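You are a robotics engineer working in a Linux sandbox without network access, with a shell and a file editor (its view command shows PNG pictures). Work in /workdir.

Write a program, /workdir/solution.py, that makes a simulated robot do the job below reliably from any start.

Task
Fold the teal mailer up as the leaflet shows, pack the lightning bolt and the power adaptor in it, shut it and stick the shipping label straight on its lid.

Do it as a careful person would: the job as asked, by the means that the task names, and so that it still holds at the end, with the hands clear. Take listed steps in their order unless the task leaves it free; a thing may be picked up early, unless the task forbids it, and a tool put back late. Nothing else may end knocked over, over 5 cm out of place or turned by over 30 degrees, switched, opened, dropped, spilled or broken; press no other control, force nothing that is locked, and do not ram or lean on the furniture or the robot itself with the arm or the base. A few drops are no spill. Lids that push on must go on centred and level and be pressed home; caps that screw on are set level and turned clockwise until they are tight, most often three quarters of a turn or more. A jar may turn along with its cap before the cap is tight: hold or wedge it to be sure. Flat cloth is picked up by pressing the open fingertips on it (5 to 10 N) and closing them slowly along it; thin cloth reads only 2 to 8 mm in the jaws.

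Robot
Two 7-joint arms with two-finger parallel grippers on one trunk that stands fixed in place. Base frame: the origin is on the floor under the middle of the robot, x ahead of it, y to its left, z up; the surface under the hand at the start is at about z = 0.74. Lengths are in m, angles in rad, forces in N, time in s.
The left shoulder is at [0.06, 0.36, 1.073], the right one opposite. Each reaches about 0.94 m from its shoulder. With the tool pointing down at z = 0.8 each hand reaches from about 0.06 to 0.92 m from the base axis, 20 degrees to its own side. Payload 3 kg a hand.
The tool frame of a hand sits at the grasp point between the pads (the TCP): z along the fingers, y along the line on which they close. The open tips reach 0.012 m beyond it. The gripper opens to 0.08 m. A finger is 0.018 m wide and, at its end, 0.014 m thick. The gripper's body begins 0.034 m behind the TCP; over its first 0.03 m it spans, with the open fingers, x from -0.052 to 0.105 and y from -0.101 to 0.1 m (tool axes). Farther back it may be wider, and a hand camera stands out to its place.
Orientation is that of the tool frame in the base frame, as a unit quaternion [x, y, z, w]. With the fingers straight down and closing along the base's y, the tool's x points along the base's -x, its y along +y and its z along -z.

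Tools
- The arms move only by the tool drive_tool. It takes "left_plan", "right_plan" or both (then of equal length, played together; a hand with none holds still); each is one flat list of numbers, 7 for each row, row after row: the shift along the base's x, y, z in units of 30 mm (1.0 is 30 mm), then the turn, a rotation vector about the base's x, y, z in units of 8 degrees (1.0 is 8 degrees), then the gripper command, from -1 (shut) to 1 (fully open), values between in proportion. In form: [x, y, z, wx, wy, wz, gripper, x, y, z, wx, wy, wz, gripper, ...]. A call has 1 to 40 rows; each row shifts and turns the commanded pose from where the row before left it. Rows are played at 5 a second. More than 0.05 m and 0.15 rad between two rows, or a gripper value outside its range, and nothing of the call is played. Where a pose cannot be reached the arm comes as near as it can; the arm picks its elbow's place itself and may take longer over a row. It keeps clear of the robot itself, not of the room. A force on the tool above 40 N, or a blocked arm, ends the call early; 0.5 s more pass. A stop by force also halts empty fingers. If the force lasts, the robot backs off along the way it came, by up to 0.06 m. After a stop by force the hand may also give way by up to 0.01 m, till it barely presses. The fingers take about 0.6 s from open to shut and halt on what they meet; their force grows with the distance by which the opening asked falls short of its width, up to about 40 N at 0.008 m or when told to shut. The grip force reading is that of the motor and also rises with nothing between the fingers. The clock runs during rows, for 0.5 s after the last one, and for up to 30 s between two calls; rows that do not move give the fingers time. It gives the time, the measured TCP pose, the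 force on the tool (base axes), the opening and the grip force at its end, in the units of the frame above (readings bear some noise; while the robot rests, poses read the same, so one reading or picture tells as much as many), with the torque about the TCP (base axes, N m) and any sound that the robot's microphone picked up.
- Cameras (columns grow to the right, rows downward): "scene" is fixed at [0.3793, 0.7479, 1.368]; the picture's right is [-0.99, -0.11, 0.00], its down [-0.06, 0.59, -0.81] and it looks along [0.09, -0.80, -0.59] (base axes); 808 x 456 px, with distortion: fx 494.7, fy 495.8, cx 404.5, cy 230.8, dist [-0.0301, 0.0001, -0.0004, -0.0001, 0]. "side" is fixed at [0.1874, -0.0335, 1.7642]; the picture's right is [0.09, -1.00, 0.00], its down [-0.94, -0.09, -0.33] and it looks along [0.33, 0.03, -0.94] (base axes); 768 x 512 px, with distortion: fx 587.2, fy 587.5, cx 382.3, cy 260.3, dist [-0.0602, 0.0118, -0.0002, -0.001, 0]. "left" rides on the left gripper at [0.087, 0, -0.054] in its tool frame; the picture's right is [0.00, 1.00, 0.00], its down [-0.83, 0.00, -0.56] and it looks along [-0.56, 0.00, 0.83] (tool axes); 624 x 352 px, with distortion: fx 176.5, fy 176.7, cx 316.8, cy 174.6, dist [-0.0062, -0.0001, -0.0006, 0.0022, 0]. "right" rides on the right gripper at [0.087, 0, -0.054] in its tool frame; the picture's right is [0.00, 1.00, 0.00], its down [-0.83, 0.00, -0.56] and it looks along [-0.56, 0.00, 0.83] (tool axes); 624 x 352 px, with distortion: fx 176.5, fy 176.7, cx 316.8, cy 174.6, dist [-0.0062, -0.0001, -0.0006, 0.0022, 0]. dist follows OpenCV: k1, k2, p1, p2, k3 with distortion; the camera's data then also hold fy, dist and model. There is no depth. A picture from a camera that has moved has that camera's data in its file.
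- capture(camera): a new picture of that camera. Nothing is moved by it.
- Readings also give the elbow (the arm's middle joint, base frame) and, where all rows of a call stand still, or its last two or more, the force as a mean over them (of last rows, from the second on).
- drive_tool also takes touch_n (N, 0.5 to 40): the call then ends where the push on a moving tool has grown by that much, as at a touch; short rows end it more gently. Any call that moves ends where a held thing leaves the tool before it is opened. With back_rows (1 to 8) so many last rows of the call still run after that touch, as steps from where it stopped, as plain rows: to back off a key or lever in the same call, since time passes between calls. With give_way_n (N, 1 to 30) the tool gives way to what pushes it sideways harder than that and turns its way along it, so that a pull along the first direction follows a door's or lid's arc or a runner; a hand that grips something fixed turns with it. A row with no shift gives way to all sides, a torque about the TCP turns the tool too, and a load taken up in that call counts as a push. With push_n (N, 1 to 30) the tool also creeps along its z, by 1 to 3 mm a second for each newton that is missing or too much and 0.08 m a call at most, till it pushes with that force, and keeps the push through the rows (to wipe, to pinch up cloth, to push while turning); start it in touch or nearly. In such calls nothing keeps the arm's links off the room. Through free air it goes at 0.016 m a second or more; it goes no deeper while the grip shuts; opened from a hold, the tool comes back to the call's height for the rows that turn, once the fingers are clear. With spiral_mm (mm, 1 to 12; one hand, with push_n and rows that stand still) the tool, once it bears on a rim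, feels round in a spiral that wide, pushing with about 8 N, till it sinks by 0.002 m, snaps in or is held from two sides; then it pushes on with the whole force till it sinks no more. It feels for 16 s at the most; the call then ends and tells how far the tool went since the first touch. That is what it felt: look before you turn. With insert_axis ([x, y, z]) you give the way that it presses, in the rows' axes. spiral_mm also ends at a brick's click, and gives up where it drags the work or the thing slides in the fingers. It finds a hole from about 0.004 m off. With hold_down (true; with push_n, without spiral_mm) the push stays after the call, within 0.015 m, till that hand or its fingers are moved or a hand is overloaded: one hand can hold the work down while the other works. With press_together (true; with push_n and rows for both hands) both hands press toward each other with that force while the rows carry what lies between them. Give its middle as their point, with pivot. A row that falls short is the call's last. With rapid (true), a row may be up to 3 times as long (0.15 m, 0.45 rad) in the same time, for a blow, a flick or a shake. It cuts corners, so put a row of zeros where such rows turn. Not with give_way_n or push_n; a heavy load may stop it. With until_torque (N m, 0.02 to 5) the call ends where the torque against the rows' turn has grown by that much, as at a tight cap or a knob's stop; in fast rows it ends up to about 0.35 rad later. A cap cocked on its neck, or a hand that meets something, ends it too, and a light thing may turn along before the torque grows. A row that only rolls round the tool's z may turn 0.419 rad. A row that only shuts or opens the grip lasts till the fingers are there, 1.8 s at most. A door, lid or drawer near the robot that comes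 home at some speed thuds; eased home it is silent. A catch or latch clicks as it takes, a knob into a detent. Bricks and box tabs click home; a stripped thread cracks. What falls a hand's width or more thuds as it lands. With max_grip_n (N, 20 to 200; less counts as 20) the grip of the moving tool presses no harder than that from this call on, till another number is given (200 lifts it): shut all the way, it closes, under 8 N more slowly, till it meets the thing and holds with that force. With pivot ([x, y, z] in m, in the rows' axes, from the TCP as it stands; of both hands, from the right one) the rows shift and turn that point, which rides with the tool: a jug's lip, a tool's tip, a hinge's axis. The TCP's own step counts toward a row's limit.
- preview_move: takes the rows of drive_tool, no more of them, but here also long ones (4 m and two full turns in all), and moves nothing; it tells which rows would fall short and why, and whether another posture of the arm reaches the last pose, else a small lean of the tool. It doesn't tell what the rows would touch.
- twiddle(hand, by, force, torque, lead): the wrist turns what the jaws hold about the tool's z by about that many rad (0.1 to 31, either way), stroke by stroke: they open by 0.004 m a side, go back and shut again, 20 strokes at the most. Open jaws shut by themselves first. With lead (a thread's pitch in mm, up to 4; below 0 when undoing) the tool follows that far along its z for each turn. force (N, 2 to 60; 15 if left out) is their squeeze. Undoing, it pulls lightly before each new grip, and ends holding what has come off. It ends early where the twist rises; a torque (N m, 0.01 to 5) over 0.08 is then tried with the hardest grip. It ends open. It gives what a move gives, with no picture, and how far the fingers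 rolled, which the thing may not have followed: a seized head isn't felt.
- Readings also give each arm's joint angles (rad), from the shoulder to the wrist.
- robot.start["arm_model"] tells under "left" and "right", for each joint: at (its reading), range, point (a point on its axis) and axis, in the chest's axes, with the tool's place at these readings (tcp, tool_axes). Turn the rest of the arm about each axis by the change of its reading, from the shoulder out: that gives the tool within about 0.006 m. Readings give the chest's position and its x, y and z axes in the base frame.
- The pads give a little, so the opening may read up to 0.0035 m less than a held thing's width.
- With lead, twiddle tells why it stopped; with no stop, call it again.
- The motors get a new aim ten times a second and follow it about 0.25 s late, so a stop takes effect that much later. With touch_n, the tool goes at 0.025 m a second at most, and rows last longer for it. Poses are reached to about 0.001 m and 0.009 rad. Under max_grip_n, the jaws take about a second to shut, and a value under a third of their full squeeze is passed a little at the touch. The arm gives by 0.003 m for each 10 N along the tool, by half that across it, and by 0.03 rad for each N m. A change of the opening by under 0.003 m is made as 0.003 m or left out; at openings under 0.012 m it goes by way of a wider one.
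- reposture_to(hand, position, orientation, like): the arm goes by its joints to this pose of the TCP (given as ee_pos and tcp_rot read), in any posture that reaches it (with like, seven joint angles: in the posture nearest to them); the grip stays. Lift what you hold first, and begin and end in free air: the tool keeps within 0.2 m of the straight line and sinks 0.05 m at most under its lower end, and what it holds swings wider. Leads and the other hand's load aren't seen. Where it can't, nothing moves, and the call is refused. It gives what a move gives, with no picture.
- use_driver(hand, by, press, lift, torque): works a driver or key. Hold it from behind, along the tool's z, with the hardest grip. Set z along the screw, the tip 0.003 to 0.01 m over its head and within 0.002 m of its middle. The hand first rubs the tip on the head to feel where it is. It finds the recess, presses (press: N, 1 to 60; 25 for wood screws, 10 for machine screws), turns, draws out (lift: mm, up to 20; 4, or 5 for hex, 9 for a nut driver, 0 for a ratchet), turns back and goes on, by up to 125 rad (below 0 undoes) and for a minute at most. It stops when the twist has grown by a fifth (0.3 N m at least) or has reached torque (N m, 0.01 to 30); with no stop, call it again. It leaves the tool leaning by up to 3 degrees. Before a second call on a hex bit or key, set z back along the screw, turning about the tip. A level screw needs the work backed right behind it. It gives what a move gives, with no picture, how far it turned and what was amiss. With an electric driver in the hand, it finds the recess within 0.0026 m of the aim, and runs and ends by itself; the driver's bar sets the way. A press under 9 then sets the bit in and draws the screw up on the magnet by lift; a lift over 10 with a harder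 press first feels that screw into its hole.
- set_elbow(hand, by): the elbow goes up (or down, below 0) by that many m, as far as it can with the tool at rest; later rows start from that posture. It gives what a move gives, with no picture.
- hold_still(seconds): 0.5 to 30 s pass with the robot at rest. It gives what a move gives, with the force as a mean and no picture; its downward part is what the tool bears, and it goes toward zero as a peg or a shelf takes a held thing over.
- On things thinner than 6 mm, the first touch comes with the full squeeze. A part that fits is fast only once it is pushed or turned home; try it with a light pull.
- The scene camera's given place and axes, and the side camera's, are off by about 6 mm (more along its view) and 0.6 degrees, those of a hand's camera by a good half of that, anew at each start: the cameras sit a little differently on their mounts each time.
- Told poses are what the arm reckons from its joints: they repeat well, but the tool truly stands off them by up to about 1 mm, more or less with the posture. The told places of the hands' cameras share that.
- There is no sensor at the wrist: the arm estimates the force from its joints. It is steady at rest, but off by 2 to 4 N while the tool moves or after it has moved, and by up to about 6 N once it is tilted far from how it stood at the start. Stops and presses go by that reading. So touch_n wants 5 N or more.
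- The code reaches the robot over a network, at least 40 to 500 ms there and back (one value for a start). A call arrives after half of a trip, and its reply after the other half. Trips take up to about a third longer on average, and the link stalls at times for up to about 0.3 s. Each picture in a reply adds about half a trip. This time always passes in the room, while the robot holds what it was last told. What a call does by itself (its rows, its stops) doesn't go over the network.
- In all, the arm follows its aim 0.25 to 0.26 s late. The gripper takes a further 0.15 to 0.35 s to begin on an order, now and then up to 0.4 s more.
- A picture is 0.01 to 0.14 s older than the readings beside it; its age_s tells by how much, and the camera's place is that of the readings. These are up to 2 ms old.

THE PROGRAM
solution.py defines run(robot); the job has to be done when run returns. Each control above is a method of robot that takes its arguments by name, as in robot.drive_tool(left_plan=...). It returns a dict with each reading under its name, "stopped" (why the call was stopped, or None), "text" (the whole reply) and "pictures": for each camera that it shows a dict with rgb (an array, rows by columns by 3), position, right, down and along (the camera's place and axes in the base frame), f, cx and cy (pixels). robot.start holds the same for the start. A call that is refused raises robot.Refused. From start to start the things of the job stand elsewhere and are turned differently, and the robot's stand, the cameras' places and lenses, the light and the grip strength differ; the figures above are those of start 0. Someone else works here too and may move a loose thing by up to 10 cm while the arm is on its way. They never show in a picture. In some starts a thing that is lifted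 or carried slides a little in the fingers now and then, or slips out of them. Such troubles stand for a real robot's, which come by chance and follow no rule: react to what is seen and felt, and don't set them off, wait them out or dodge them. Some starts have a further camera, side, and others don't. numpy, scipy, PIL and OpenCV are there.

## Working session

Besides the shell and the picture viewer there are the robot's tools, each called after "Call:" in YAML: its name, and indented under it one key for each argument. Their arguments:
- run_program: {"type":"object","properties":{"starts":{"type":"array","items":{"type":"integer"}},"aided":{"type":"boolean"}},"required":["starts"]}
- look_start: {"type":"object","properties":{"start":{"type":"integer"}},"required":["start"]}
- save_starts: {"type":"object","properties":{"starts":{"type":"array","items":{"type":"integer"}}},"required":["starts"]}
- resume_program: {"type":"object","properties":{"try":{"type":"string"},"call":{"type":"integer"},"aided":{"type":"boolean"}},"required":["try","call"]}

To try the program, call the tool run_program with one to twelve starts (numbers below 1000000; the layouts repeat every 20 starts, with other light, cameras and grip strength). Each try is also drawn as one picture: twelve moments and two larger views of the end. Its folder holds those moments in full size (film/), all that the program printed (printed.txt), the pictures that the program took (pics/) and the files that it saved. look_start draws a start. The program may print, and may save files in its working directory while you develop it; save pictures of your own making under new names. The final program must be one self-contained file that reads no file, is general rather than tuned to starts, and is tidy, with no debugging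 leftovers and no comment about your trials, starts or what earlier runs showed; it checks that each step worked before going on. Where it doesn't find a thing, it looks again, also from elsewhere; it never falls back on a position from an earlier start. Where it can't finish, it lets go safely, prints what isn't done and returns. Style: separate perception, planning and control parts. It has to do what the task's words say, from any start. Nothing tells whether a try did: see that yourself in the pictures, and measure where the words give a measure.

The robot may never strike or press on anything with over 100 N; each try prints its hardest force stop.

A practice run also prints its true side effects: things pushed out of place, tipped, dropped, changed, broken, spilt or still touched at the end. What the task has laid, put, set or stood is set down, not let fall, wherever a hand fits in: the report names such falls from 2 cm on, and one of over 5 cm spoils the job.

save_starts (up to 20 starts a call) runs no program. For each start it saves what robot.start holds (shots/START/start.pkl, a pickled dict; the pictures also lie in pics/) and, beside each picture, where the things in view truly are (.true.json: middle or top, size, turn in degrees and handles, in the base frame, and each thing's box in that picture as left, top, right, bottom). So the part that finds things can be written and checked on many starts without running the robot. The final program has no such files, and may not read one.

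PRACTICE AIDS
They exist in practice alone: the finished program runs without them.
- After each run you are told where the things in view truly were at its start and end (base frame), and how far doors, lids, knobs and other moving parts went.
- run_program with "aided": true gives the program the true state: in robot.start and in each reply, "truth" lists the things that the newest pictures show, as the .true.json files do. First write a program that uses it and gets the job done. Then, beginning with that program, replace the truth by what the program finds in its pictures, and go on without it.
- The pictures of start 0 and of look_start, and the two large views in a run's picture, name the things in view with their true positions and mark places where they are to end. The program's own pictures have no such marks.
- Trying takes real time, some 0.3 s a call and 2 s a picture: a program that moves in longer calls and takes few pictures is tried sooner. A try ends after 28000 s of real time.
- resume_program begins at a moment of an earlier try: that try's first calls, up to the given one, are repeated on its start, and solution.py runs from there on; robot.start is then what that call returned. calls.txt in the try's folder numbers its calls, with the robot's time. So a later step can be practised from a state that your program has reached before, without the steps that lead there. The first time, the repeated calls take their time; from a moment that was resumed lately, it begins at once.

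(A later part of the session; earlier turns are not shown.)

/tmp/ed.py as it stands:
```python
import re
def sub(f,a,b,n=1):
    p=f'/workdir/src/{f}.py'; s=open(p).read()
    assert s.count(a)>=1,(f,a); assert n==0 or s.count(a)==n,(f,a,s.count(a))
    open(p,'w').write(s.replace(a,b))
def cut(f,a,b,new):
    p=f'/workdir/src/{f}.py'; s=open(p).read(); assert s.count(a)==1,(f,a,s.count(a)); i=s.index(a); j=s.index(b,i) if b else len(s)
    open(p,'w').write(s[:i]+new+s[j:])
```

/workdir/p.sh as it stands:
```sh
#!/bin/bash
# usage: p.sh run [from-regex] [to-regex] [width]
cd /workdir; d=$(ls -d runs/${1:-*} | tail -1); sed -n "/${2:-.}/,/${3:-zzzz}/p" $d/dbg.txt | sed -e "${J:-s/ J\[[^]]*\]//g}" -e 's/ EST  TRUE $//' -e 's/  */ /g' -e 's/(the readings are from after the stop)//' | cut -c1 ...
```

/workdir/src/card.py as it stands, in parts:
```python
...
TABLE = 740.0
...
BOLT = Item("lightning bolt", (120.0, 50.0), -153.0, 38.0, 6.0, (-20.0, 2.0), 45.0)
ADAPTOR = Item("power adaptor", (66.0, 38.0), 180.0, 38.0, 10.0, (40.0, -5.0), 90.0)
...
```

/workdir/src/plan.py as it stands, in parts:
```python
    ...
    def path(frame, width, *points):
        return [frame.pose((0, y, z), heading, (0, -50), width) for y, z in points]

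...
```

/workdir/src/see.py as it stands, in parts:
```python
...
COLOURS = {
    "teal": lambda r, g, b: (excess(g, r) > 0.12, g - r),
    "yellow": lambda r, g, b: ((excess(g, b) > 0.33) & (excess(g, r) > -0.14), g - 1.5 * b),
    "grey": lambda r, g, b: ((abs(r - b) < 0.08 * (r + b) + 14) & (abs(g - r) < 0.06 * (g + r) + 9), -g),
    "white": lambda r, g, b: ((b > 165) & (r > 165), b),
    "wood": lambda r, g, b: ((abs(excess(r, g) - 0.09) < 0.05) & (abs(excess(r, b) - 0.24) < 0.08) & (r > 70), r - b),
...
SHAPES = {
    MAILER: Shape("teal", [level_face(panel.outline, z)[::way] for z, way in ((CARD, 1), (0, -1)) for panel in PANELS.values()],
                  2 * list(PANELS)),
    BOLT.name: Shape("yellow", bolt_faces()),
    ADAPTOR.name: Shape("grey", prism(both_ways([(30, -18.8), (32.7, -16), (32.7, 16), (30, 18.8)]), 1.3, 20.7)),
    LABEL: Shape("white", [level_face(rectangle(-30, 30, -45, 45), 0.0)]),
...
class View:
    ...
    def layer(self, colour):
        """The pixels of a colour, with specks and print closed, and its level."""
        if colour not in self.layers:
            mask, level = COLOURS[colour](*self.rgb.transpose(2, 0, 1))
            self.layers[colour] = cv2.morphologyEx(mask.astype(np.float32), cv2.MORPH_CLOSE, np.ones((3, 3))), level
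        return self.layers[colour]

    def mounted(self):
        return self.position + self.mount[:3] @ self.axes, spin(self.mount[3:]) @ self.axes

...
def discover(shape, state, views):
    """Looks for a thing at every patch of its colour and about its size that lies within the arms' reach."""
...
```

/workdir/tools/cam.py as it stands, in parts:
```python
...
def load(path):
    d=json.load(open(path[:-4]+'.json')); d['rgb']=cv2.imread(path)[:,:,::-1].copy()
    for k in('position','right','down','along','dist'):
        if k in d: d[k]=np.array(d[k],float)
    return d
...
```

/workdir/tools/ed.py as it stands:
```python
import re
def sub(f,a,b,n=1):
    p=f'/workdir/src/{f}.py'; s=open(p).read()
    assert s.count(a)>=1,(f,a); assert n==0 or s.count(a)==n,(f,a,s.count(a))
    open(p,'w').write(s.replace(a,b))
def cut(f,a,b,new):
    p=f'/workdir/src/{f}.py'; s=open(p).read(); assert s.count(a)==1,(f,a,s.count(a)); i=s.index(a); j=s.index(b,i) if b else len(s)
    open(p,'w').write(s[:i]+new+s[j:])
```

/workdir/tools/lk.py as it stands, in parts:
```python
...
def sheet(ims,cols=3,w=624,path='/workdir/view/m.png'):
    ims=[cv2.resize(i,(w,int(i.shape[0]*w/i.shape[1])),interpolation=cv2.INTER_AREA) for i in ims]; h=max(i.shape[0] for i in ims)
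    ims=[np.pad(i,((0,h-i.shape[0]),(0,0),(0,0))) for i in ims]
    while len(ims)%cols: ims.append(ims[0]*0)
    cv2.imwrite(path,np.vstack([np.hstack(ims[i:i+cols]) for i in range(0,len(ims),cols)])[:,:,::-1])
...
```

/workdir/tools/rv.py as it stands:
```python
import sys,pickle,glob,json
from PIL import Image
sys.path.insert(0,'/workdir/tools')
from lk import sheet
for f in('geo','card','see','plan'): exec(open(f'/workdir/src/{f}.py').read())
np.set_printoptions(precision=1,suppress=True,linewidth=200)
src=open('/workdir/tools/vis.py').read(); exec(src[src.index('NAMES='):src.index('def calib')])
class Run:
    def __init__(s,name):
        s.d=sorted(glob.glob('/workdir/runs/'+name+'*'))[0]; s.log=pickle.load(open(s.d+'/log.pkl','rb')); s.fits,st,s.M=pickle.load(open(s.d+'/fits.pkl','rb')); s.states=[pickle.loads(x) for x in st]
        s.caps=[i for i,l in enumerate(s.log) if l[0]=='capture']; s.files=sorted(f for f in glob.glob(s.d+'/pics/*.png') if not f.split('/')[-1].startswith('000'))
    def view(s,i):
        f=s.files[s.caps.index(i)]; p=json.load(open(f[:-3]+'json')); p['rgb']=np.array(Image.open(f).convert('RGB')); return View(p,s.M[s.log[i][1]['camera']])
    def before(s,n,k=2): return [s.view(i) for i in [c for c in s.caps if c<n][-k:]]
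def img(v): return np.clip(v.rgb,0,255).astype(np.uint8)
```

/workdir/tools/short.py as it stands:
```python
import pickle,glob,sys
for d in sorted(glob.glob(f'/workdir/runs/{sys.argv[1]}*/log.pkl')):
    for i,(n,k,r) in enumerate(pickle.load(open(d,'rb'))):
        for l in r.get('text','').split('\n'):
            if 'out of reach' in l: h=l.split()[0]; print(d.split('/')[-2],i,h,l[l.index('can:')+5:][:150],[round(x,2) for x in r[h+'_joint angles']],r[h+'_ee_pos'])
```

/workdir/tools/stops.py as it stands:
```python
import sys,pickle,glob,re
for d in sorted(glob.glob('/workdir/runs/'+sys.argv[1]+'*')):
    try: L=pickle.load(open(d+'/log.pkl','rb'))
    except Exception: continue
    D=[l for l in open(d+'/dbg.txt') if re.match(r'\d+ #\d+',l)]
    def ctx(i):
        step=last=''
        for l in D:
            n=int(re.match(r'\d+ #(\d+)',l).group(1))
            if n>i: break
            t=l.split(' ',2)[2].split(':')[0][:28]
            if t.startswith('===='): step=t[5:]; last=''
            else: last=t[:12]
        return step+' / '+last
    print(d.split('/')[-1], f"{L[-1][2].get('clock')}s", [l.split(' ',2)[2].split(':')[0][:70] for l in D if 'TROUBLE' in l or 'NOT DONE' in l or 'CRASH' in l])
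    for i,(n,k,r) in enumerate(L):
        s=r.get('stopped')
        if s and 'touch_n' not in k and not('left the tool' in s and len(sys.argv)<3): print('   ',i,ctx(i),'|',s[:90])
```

```bash
cd /workdir; ./p.sh '079_start4*' 'finding' 'raising the front' 220 | head -60; cat tools/lk.py | head -30; ls tools
```

```text
0 #1 ==== finding the things 0:
2 #5 find teal mailer 0: sup 0.73 at(514,4,-117) err(-4.8,-0.3,0.6)
17 #15 calibrated {'right': array([-1.8, 1.9, 0.3, 0. , -0.1, -0. ]), 'left': array([-2.2, 5.1, 1.5, -0.2, 0.2, 0.1])}: sup 0.94 at(518,3,-118) err(-0.6,-1.4,0.3)
17 #15 find lightning bolt 0: sup 0.68 at(449,269,-99) err(1.0,-2.0,0.7)
17 #15 find power adaptor 0: sup 0.29 at(656,123,-127) err(107.9,-96.4,-5.1)
23 #19 find power adaptor 1: sup 0.42 at(657,119,-112) err(108.8,-99.8,10.3)
27 #23 find power adaptor 2: sup 0.39 at(664,104,-25) err(116.4,-115.2,-83.1)
27 #23 TROUBLE the power adaptor is nowhere to be seen: l[-168.3 -19. 349.7] w0.0 F[-0.5 -0.8 0.7] r[114.8 129.3 349.3] w0.0 F[ 1.1 -0.2 0.5] box[-1. -0. 1.] -118/0 
27 #23 ==== finding the things 1:
31 #27 find teal mailer 0: sup 0.99 at(519,2,-118) err(-0.2,-1.6,0.3)
39 #35 calibrated {'right': array([-2. , 1.8, 0.3, 0. , -0.1, -0.1]), 'left': array([-2.3, 5.2, 1.5, -0.2, 0.2, 0. ])}: sup 0.94 at(519,2,-118) err(-0.5,-1.5,0.3)
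39 #35 find lightning bolt 0: sup 0.70 at(449,269,-99) err(1.1,-2.2,0.8)
39 #35 find power adaptor 0: sup 0.24 at(654,122,-126) err(106.5,-96.9,-3.7)
46 #39 find power adaptor 1: sup 0.92 at(549,219,-122) err(1.4,-0.0,0.4)
46 #39 find shipping label 0: sup 0.94 at(687,-426,-86) err(-2.4,-2.3,-1.6)
46 #39 edge 352.0 sites [array([475., 10.]), array([475., 10.]), array([475., 10.]), array([475., 10.])]:
46 #39 ==== making room 0:
50 #43 find lightning bolt 0: sup 0.76 at(449,269,-99) err(0.9,-1.8,0.6)
50 #43 lightning bolt to [660. 320. 740.] -90.0:
58 #48 hover 110: sup 0.82 at(448,267,-99) err(0.1,-4.0,1.4)
60 #51 hover 40: sup 0.58 at(397,269,-86) err(0.9,-4.0,1.5)
63 #54 hover 40: sup 0.64 at(397,270,-86) err(0.6,-3.3,1.3)
67 #56 gripped: l[-180.4 -233.9 18.6] w40.3 F[-0.3 0.3 0.8] box[-2. -0. 1.] -118/0 
73 #60 low: l[-347.6 -23.9 18.9] w40.3 F[-0.5 -0.1 -0.5] box[-2. -0. 1.] -118/0 
79 #66 find power adaptor 0: sup 0.20 at(657,123,-136) err(108.5,-96.0,-13.5)
82 #70 find power adaptor 1: sup 0.39 at(657,119,-113) err(108.9,-100.3,9.3)
86 #74 find power adaptor 2: sup 0.33 at(659,123,-118) err(110.6,-96.3,4.2)
86 #74 TROUBLE the power adaptor is nowhere to be seen: l[-168.5 -19.4 351.2] w0.0 F[-0.5 -0.5 1.2] r[115.7 130.2 349.7] w0.0 F[ 0.3 -0.5 0.7] box[-2. -0. 1.] -118/0 
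92 #78 look: sup 1.00 at(518,2,-118) err(-0.5,-1.6,0.2)
92 #78 ==== making room 1:
96 #82 find power adaptor 0: sup 0.24 at(657,121,-134) err(109.3,-97.6,-12.0)
100 #86 find power adaptor 1: sup 0.92 at(549,218,-122) err(1.2,-1.2,0.5)
100 #86 power adaptor to [740. 320. 740.] -90.0:
109 #91 hover 110: sup 0.79 at(546,216,-123) err(-2.1,-3.0,-0.9)
111 #94 hover 40: sup 0.59 at(547,216,-122) err(-1.4,-3.1,-0.4)
115 #96 gripped: l[-203.3 -74.9 22.4] w37.7 F[-0.2 -0. 1.4] box[-2. -0. 1.] -118/0 
121 #100 low: l[-385.4 46.8 23. ] w37.7 F[0.2 0.5 0.4] box[-2. -0. 1.] -118/0 
127 #106 look: sup 1.00 at(518,2,-118) err(-0.6,-1.6,0.2)
127 #106 ==== raising the front wall 0:
import pickle,numpy as np,cv2,sys
def looks(run):
    L=pickle.load(open(f'/workdir/runs/{run}/looks.pkl','rb'))
    for l in L:
        for p in l['pics'].values(): p['rgb']=cv2.imdecode(p['rgb'],1)
    return L
def sheet(ims,cols=3,w=624,path='/workdir/view/m.png'):
    ims=[cv2.resize(i,(w,int(i.shape[0]*w/i.shape[1])),interpolation=cv2.INTER_AREA) for i in ims]; h=max(i.shape[0] for i in ims)
    ims=[np.pad(i,((0,h-i.shape[0]),(0,0),(0,0))) for i in ims]
    while len(ims)%cols: ims.append(ims[0]*0)
    cv2.imwrite(path,np.vstack([np.hstack(ims[i:i+cols]) for i in range(0,len(ims),cols)])[:,:,::-1])
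if __name__=='__main__':
    L=looks(sys.argv[1]); sheet([L[int(a[:-1])]['pics'][{'l':'left','r':'right','c':'scene','s':'side'}[a[-1]]]['rgb'] for a in sys.argv[2:]])
arm.py
cam.py
chk.py
crop.py
d.py
dry.py
ed.py
geom.py
ik.py
lay.py
lk.py
mont.py
pics.py
res.py
rv.py
s.py
short.py
site.py_
stops.py
summ.py
tl.py
vis.py
```

```bash
cd /workdir; cat > /tmp/a.py <<'E'
exec(open('/workdir/tools/rv.py').read())
R=Run('079_start4')
ims=[]
for n in (5,19,39):
    v=R.before(n)[0]
    for v in R.before(n):
        pass
    vs=R.before(n)
    v=[x for x in vs if x.position[1]>0][0]
    ims+= [img(v), np.repeat((v.layer('grey')[0]*255).astype(np.uint8)[...,None],3,2)]
sheet(ims,2,800)
E
python3 /tmp/a.py
```

```text
(no output)
```

View /workdir/view/m.png

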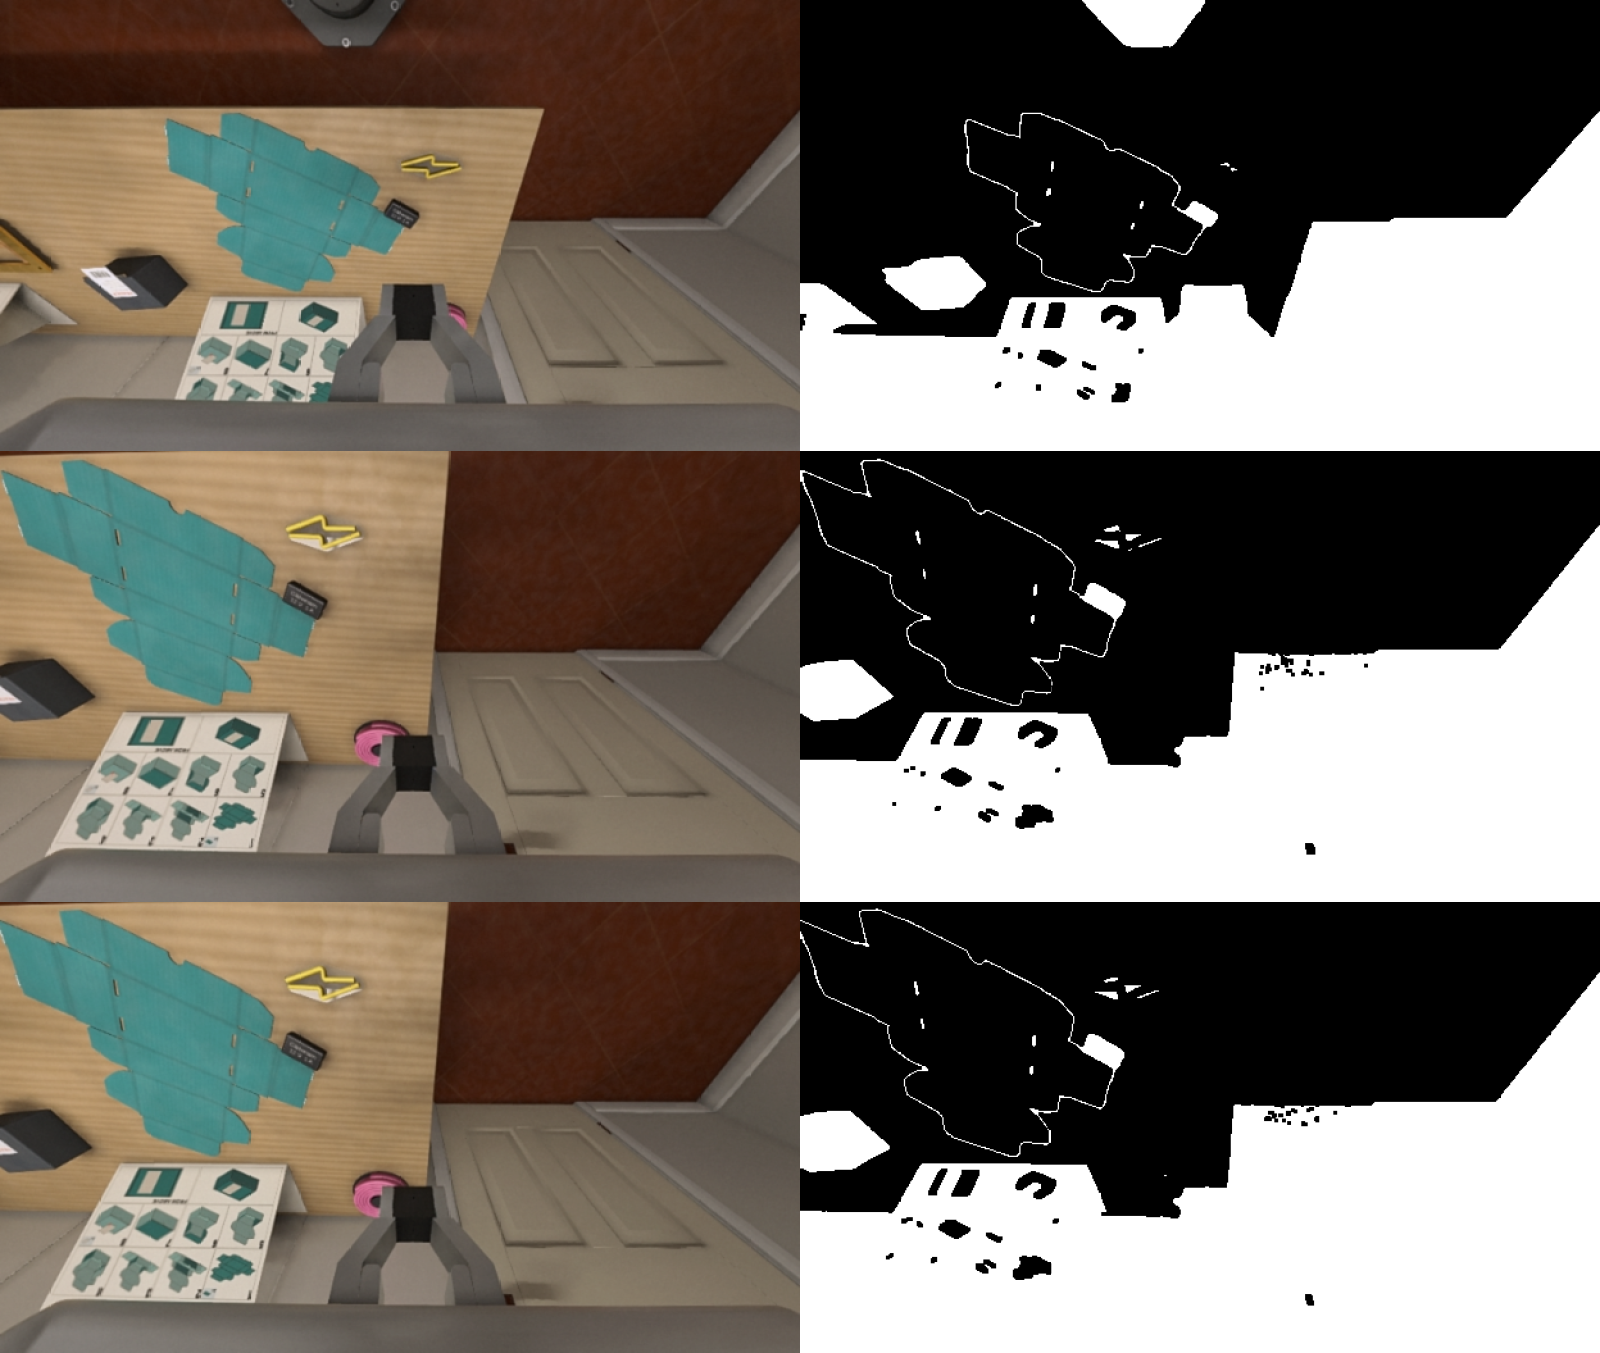

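```bash
cd /workdir; python3 - <<'E'
exec(open('tools/ed.py').read())
sub('src/see.py','''            mask, level = COLOURS[colour](*self.rgb.transpose(2, 0, 1))
            self.layers[colour] = cv2.morphologyEx(mask.astype(np.float32), cv2.MORPH_CLOSE, np.ones((3, 3))), level
''','''            mask, level = COLOURS[colour](*self.rgb.transpose(2, 0, 1))
            mask = cv2.morphologyEx(mask.astype(np.float32), cv2.MORPH_CLOSE, np.ones((3, 3)))
            if colour == "grey":   # teal and wood blend to thin lines of it
                mask = cv2.morphologyEx(mask, cv2.MORPH_OPEN, np.ones((4, 4))[1:, 1:])
            self.layers[colour] = mask, level
''')
sub('src/see.py','np.ones((4, 4))[1:, 1:]','np.ones((3, 3))')
E
cat > /tmp/b.py <<'E'
exec(open('/workdir/tools/rv.py').read())
import os
for d in sorted(glob.glob('/workdir/runs/07[49]_start*')):
    R=Run(os.path.basename(d)+'$'[:0]) if False else None
    R=Run.__new__(Run); s=R; s.d=d; s.log=pickle.load(open(s.d+'/log.pkl','rb')); s.fits,st,s.M=pickle.load(open(s.d+'/fits.pkl','rb'))
    s.caps=[i for i,l in enumerate(s.log) if l[0]=='capture']; s.files=sorted(f for f in glob.glob(s.d+'/pics/*.png') if not f.split('/')[-1].startswith('000'))
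    out=[]
    first=None
    for n,name,thing,st,T in R.fits:
        if name.startswith('find teal') : first=n
        if name.startswith('find') and thing in(ADAPTOR.name,BOLT.name) and sys.argv[1] in thing:
            cal=[f[0] for f in R.fits if f[1].startswith('calib')]
            vs=R.before(first if n in cal and name.endswith('0') else n)
            f=discover(SHAPES[thing],{'z':TABLE},vs); t=T.get(thing)
            e=np.hypot(f.get('x',0)-t['centre'][0]*1000,f.get('y',0)-t['centre'][1]*1000)
            out.append(f"{n}/{name[-1]}: {st['support']:.2f}>{f['support']:.2f} e{e:.0f}")
    print(os.path.basename(d),' | '.join(out),flush=True)
E
time python3 /tmp/b.py adaptor
```

```text
074_start0 15/0: 0.97>0.97 e2 | 39/0: 1.00>1.00 e3 | 275/0: 0.92>0.92 e1
074_start10 16/0: 0.93>0.93 e1 | 20/0: 0.90>0.90 e1 | 279/0: 0.42>0.42 e2 | 283/1: 0.91>0.91 e0
074_start13 16/0: 0.96>0.96 e2 | 40/0: 0.94>0.94 e1 | 279/0: 0.35>0.35 e3 | 283/1: 0.93>0.93 e1
074_start17 15/0: 1.00>1.00 e2 | 39/0: 1.00>1.00 e2 | 276/0: 0.95>0.95 e1
074_start5 15/0: 0.97>0.97 e3
074_start9 15/0: 0.89>0.89 e1 | 19/0: 0.88>0.88 e2 | 290/0: 0.42>0.42 e2 | 294/1: 0.88>0.88 e1
079_start1 15/0: 0.91>0.91 e2 | 19/0: 0.94>0.94 e2 | 252/0: 0.48>0.48 e2 | 256/1: 0.94>0.94 e1
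079_start11 15/0: 0.99>0.99 e2 | 19/0: 0.99>0.99 e3 | 299/0: 0.90>0.90 e5
079_start2 15/0: 0.87>0.87 e3 | 39/0: 0.89>0.89 e3 | 334/0: 0.42>0.42 e4 | 338/1: 0.93>0.93 e3
079_start3 15/0: 0.87>0.87 e2 | 19/0: 0.90>0.90 e2 | 310/0: 0.47>0.47 e5 | 314/1: 0.86>0.86 e1
079_start4 15/0: 0.29>0.26 e145 | 19/1: 0.42>0.38 e148 | 23/2: 0.39>0.38 e164 | 35/0: 0.24>0.24 e144 | 39/1: 0.92>0.92 e1 | 66/0: 0.20>0.20 e145 | 70/1: 0.39>0.39 e148 | 74/2: 0.33>0.33 e147 | 82/0: 0.24>0.24 e147 | 86/1: 0.92>0.92 e2 | 325/0: 0.00>0.00 e807 | 329/1: 0.82>0.82 e2
079_start6 15/0: 0.98>0.98 e1 | 19/0: 0.98>0.98 e1 | 256/0: 0.54>0.54 e4 | 260/1: 0.95>0.95 e1
079_start7 15/0: 0.91>0.91 e1 | 19/0: 0.83>0.83 e2 | 262/0: 0.66>0.66 e3
079_start8 15/0: 0.99>0.99 e1 | 42/0: 0.97>0.97 e1 | 331/0: 0.91>0.91 e2Traceback (most recent call last):
  File "<stdin>", line 2, in <module>
  File "<string>", line 3, in sub
FileNotFoundError: [Errno 2] No such file or directory: '/workdir/src/src/see.py.py'

real	0m39.897s
user	0m39.972s
sys	0m0.084s
```

```bash
cd /workdir; cat tools/ed.py; python3 - <<'E'
exec(open('tools/ed.py').read())
sub('see','''            mask, level = COLOURS[colour](*self.rgb.transpose(2, 0, 1))
            self.layers[colour] = cv2.morphologyEx(mask.astype(np.float32), cv2.MORPH_CLOSE, np.ones((3, 3))), level
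''','''            mask, level = COLOURS[colour](*self.rgb.transpose(2, 0, 1))
            mask = cv2.morphologyEx(mask.astype(np.float32), cv2.MORPH_CLOSE, np.ones((3, 3)))
            if colour == "grey":   # teal and wood blend to thin lines of it
                mask = cv2.morphologyEx(mask, cv2.MORPH_OPEN, np.ones((3, 3)))
            self.layers[colour] = mask, level
''')
E
time python3 /tmp/b.py adaptor; python3 /tmp/b.py bolt
```

```text
import re
def sub(f,a,b,n=1):
    p=f'/workdir/src/{f}.py'; s=open(p).read()
    assert s.count(a)>=1,(f,a); assert n==0 or s.count(a)==n,(f,a,s.count(a))
    open(p,'w').write(s.replace(a,b))
def cut(f,a,b,new):
    p=f'/workdir/src/{f}.py'; s=open(p).read(); assert s.count(a)==1,(f,a,s.count(a)); i=s.index(a); j=s.index(b,i) if b else len(s)
    open(p,'w').write(s[:i]+new+s[j:])
074_start0 15/0: 0.97>0.97 e3 | 39/0: 1.00>1.00 e3 | 275/0: 0.92>0.90 e1
074_start10 16/0: 0.93>0.88 e1 | 20/0: 0.90>0.86 e1 | 279/0: 0.42>0.30 e4 | 283/1: 0.91>0.91 e1
074_start13 16/0: 0.96>0.96 e2 | 40/0: 0.94>0.94 e1 | 279/0: 0.35>0.35 e3 | 283/1: 0.93>0.92 e1
074_start17 15/0: 1.00>1.00 e2 | 39/0: 1.00>1.00 e2 | 276/0: 0.95>0.95 e1
074_start5 15/0: 0.97>0.95 e3
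074_start9 15/0: 0.89>0.87 e1 | 19/0: 0.88>0.86 e2 | 290/0: 0.42>0.42 e2 | 294/1: 0.88>0.88 e1
079_start1 15/0: 0.91>0.94 e2 | 19/0: 0.94>0.94 e2 | 252/0: 0.48>0.39 e2 | 256/1: 0.94>0.95 e1
079_start11 15/0: 0.99>0.99 e2 | 19/0: 0.99>0.99 e3 | 299/0: 0.90>0.92 e4
079_start2 15/0: 0.87>0.87 e3 | 39/0: 0.89>0.88 e3 | 334/0: 0.42>0.55 e2 | 338/1: 0.93>0.92 e3
079_start3 15/0: 0.87>0.75 e2 | 19/0: 0.90>0.83 e2 | 310/0: 0.47>0.58 e4 | 314/1: 0.86>0.84 e1
079_start4 15/0: 0.29>0.97 e2 | 19/1: 0.42>0.91 e1 | 23/2: 0.39>0.98 e2 | 35/0: 0.24>0.99 e2 | 39/1: 0.92>0.93 e1 | 66/0: 0.20>0.99 e2 | 70/1: 0.39>0.94 e2 | 74/2: 0.33>0.99 e2 | 82/0: 0.24>1.00 e2 | 86/1: 0.92>0.94 e2 | 325/0: 0.00>0.00 e807 | 329/1: 0.82>0.79 e2
079_start6 15/0: 0.98>0.98 e1 | 19/0: 0.98>0.92 e1 | 256/0: 0.54>0.57 e3 | 260/1: 0.95>0.93 e1
079_start7 15/0: 0.91>0.92 e1 | 19/0: 0.83>0.82 e2 | 262/0: 0.66>0.80 e4
079_start8 15/0: 0.99>0.99 e1 | 42/0: 0.97>0.97 e2 | 331/0: 0.91>0.91 e2
074_start0 15/0: 0.81>0.81 e2 | 19/0: 0.82>0.82 e1 | 240/0: 0.68>0.68 e2
074_start10 16/0: 0.84>0.84 e0 | 221/0: 0.88>0.88 e0 | 239/0: 0.86>0.86 e0
074_start13 16/0: 0.83>0.83 e4 | 20/0: 0.83>0.83 e4 | 244/0: 0.77>0.77 e3
074_start17 15/0: 0.74>0.74 e1 | 19/0: 0.76>0.76 e1 | 241/0: 0.65>0.65 e3
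074_start5 15/0: 0.59>0.59 e2 | 19/0: 0.57>0.57 e2
074_start9 15/0: 0.87>0.87 e3 | 251/0: 0.54>0.54 e3 | 255/1: 0.74>0.74 e2
079_start1 15/0: 0.85>0.85 e3 | 217/0: 0.85>0.85 e2
079_start11 15/0: 0.82>0.82 e5 | 238/0: 0.65>0.65 e6 | 260/0: 0.54>0.54 e5 | 264/1: 0.71>0.71 e6
079_start2 15/0: 0.74>0.74 e1 | 19/0: 0.75>0.75 e1 | 299/0: 0.58>0.58 e3
079_start3 15/0: 0.83>0.83 e2 | 272/0: 0.85>0.85 e1
079_start4 15/0: 0.68>0.70 e2 | 35/0: 0.70>0.70 e2 | 43/0: 0.76>0.76 e2 | 290/0: 0.55>0.55 e3
079_start6 15/0: 0.64>0.64 e1 | 217/0: 0.33>0.33 e843 | 221/1: 0.81>0.81 e3
079_start7 15/0: 0.82>0.82 e1 | 227/0: 0.77>0.77 e4
079_start8 15/0: 0.80>0.80 e1 | 19/0: 0.79>0.79 e0 | 296/0: 0.72>0.72 e2
real	0m24.956s
user	0m25.032s
sys	0m0.160s
```

```bash
cd /workdir; cat > /tmp/a.py <<'E'
exec(open('/workdir/tools/rv.py').read())
ims=[]
for r,n in (('079_start6',217),('079_start1_',252),('079_start4',325),('074_start5',15),('079_start2',299),('079_start11',260)):
    R=Run(r.rstrip('_')) 
    vs=R.before(n)
    v=[x for x in vs if x.position[1]>0][0]
    ims+= [img(v)]
sheet(ims,2,800)
E
python3 /tmp/a.py
```

```text
(no output)
```

View /workdir/view/m.png

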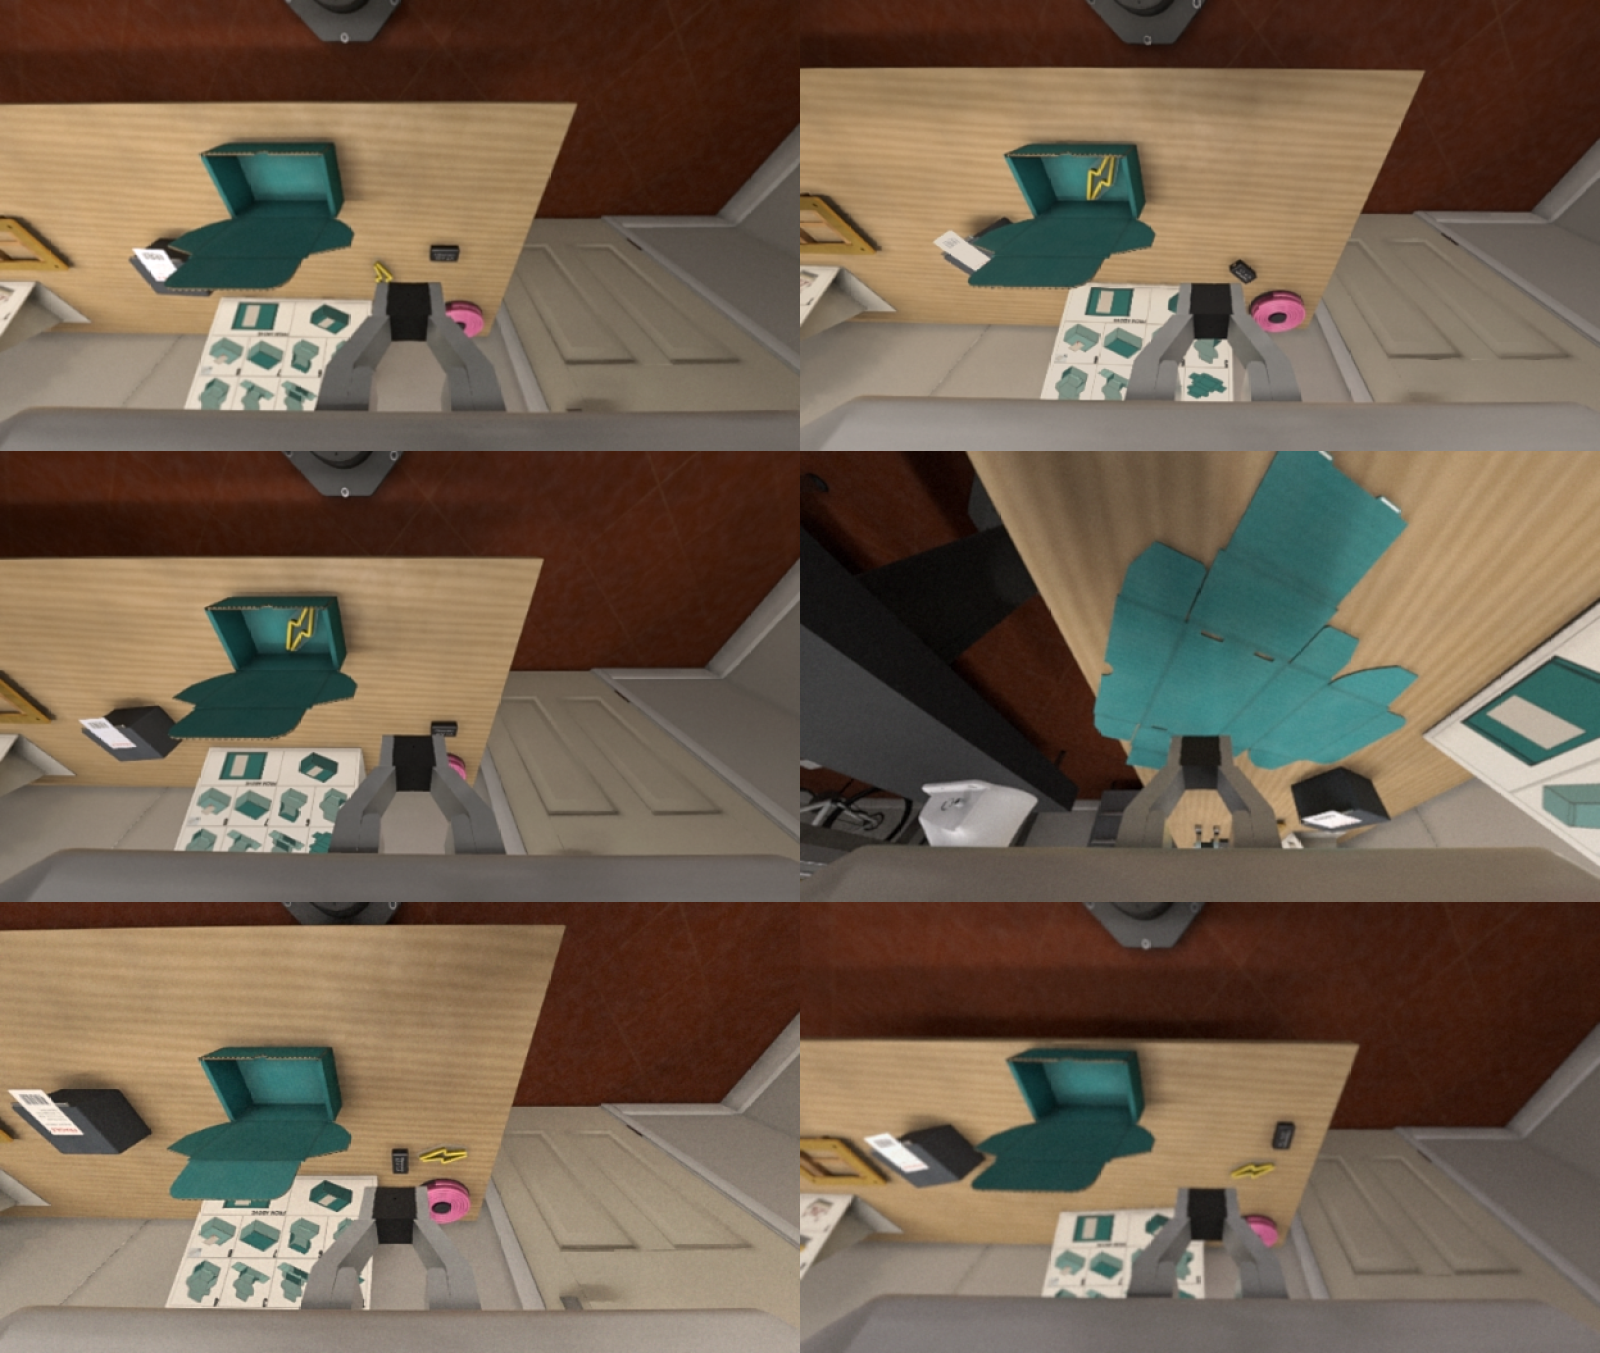

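```bash
cd /workdir; python3 tools/stops.py 079; python3 tools/short.py 079; J=s/x/x/ ./p.sh '079_start8*' 'raising the back' 'standing the' 260
```

```text
079_start1 Nones []
079_start11 Nones ['TROUBLE stopped in row 5 (left hand)', 'TROUBLE a hand fell short of its pose']
079_start2 Nones ['TROUBLE stopped in row 32 (left hand)']
    192 rolling the left side 0 / raised | stopped in row 32 (left hand): the force on the tool passed its limit at 40 N (the reading
079_start3 Nones ['TROUBLE a hand fell short of its pose']
    51 raising the front wall  / in | stopped in row 5 (left hand): the force on the tool passed its limit at 40 N (the readings
    81 raising the front wall  / TROUBLE a ha | stopped in row 5 (left hand): the force on the tool passed its limit at 59 N (the readings
079_start4 Nones ['TROUBLE the power adaptor is nowhere to be seen', 'TROUBLE the power adaptor is nowhere to be seen']
    115 raising the front wall  / confirm | stopped in row 13 (left hand): the force on the tool passed its limit at 40 N (the reading
    117 raising the front wall  / top | stopped in row 15 (left hand): the force on the tool passed its limit at 40 N (the reading
079_start6 Nones []
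079_start7 Nones []
079_start8 Nones ['TROUBLE a hand fell short of its pose', 'TROUBLE a hand fell short of its pose']
    277 rolling the right side  / open | stopped in row 1 (right hand): the force on the tool passed its limit at 40 N (the reading
079_start11 387 right row 8 (row 8: joint 5, 6 at its end (1 is at the shoulder); short by 0.037 m and 0.017 rad) [-0.86, 0.78, 0.98, 2.1, -2.84, -0.57, 1.29] [0.4708, -0.1851, 0.9035]
079_start11 389 right row 1 (row 1: joint 5, 6 at its end (1 is at the shoulder); short by 0.007 m and 0.0 rad) [-0.88, 0.77, 1.0, 2.12, -2.83, -0.57, 1.28] [0.4701, -0.1882, 0.9071]
079_start11 392 right row 1 (row 1: joint 5, 6 at its end (1 is at the shoulder); short by 0.03 m and 0.0 rad) [-0.9, 0.76, 1.03, 2.12, -2.86, -0.58, 1.33] [0.4693, -0.1876, 0.9159]
079_start3 79 right row 2 (row 2: the arm would meet the other arm; short by 0.005 m and 0.0 rad) [-0.46, 0.71, 1.0, 2.31, -1.46, 0.65, 1.57] [0.4878, -0.0631, 0.8136]
079_start8 89 left row 1 (row 1: the arm would meet the robot's body; short by 0.019 m and 0.0 rad) [-2.0, 0.88, 2.48, 3.02, -1.23, 0.76, -0.21] [0.348, 0.1817, 0.9937]
079_start8 101 left row 1 (row 1: the arm would meet the robot's body; short by 0.017 m and 0.0 rad) [-2.0, 0.87, 2.48, 3.03, -1.24, 0.76, -0.19] [0.3471, 0.1815, 0.9916]
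131 #84 ==== raising the back wall 0:
131 #84 carry left (60, 0) [-1.5 1.5 2.1 3. -1.5 1.5 -0.1]:
144 #90 TROUBLE a hand fell short of its pose: l[ -60.4 -119.6 253.7] w40.0 F[-0.9 -0.9 1.3] J[-2. 0.9 2.5 3. -1.2 0.8 -0.2] r[571.8 12.1 339.9] w0.0 F[-0.1 0.8 0.3] J[ 0.1 -0.6 -0.3 2.6 -0.2 1.1 -1.7] box[ 0. -0. 2.] -96/0 f=61
152 #96 look: sup 0.99 at(461,110,-95) err(0.2,0.3,0.6) EST f=61 TRUE f=61
152 #96 ==== raising the back wall 1:
152 #96 carry left (60, 0) [-1.5 1.5 2.1 3. -1.5 1.5 -0.1]:
166 #102 TROUBLE a hand fell short of its pose: l[ -60.2 -120.3 251.6] w40.0 F[ 1.9 -0.4 1.8] J[-2. 0.9 2.5 3. -1.2 0.8 -0.2] r[571.4 12.8 339.7] w0.0 F[-1.3 0.4 0.5] J[ 0.1 -0.6 -0.3 2.6 -0.2 1.1 -1.7] box[ 0. -0. 2.] -96/0 f=61
173 #108 look: sup 1.00 at(461,110,-95) err(0.3,0.3,0.6) EST f=61 TRUE f=61
173 #108 ==== raising the back wall 2:
173 #108 carry right (60, 0) [-0.5 0.9 1.8 2.3 -1.4 1.4 0.5]:
186 #116 confirm: sup 0.83 at(462,111,-96) err(1.0,0.9,0.4) EST f=61 TRUE f=61
196 #119 carried: r[158.3 -81.2 313.6] w2.8 F[-0.7 -1.7 -0.3] J[-1. 0.9 2.1 2.6 -1.5 1.4 0.3] box[ 90. -3. 261.] -90/17 f=34
198 #120 swung: r[158. -81.3 313.6] w2.8 F[-1.6 -1.4 -0.8] J[-0.9 1. 2.1 2.6 -1.6 1.5 0.3] box[ 90. -3. 260.] -90/17 f=34
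202 #123 hanging [0.5 1.8 0.4] [-90.1 -17.9 -0. 0.6] 0.96: l[-171.8 158. 308.6] w80.0 F[ 0.4 -2.2 2.1] J[ 0.1 0.4 -0.4 2. 1.5 1.8 -0.5] sup 0.96 at(451,22,-90) err(0.5,0.8,-0.1) EST f=34 TRUE f=34
216 #127 125: l[-28. -0.6 374.5] w2.5 F[-0.7 3.4 0.8] J[ 0.3 -0.2 -0.2 2.6 1.6 1.5 -2.7] r[158.4 -81.7 313.6] w2.8 F[ 1.1 -4.2 -0.4] J[-0.9 1. 2.1 2.6 -1.6 1.5 0.3] box[ 90. -5. 260.] -89/16 f=36 l=4
235 #138 released: sup 0.55 at(477,11,-89) err(0.9,0.4,-0.3) EST b=57 f=61 TRUE b=56 f=61 l=3
240 #140 laid: r[ 59.5 -64. 221.1] w59.6 F[ 0.5 0.3 -0.1] J[-0.8 1.2 1.7 2.4 -1.2 1.4 -0. ] l[-480.1 -56.4 339.6] w0.0 F[-0.4 -2. 1.7] J[-0.1 -0.5 -0.2 2.6 -0.1 1.1 -1.8] box[-1. 1. 1.] -89/0 b=56 f=61 l=3
247 #145 look: sup 0.98 at(477,11,-89) err(0.8,0.1,-0.4) EST b=58 f=61 TRUE b=56 f=61 l=3
247 #145 ==== standing the walls up 0:
```

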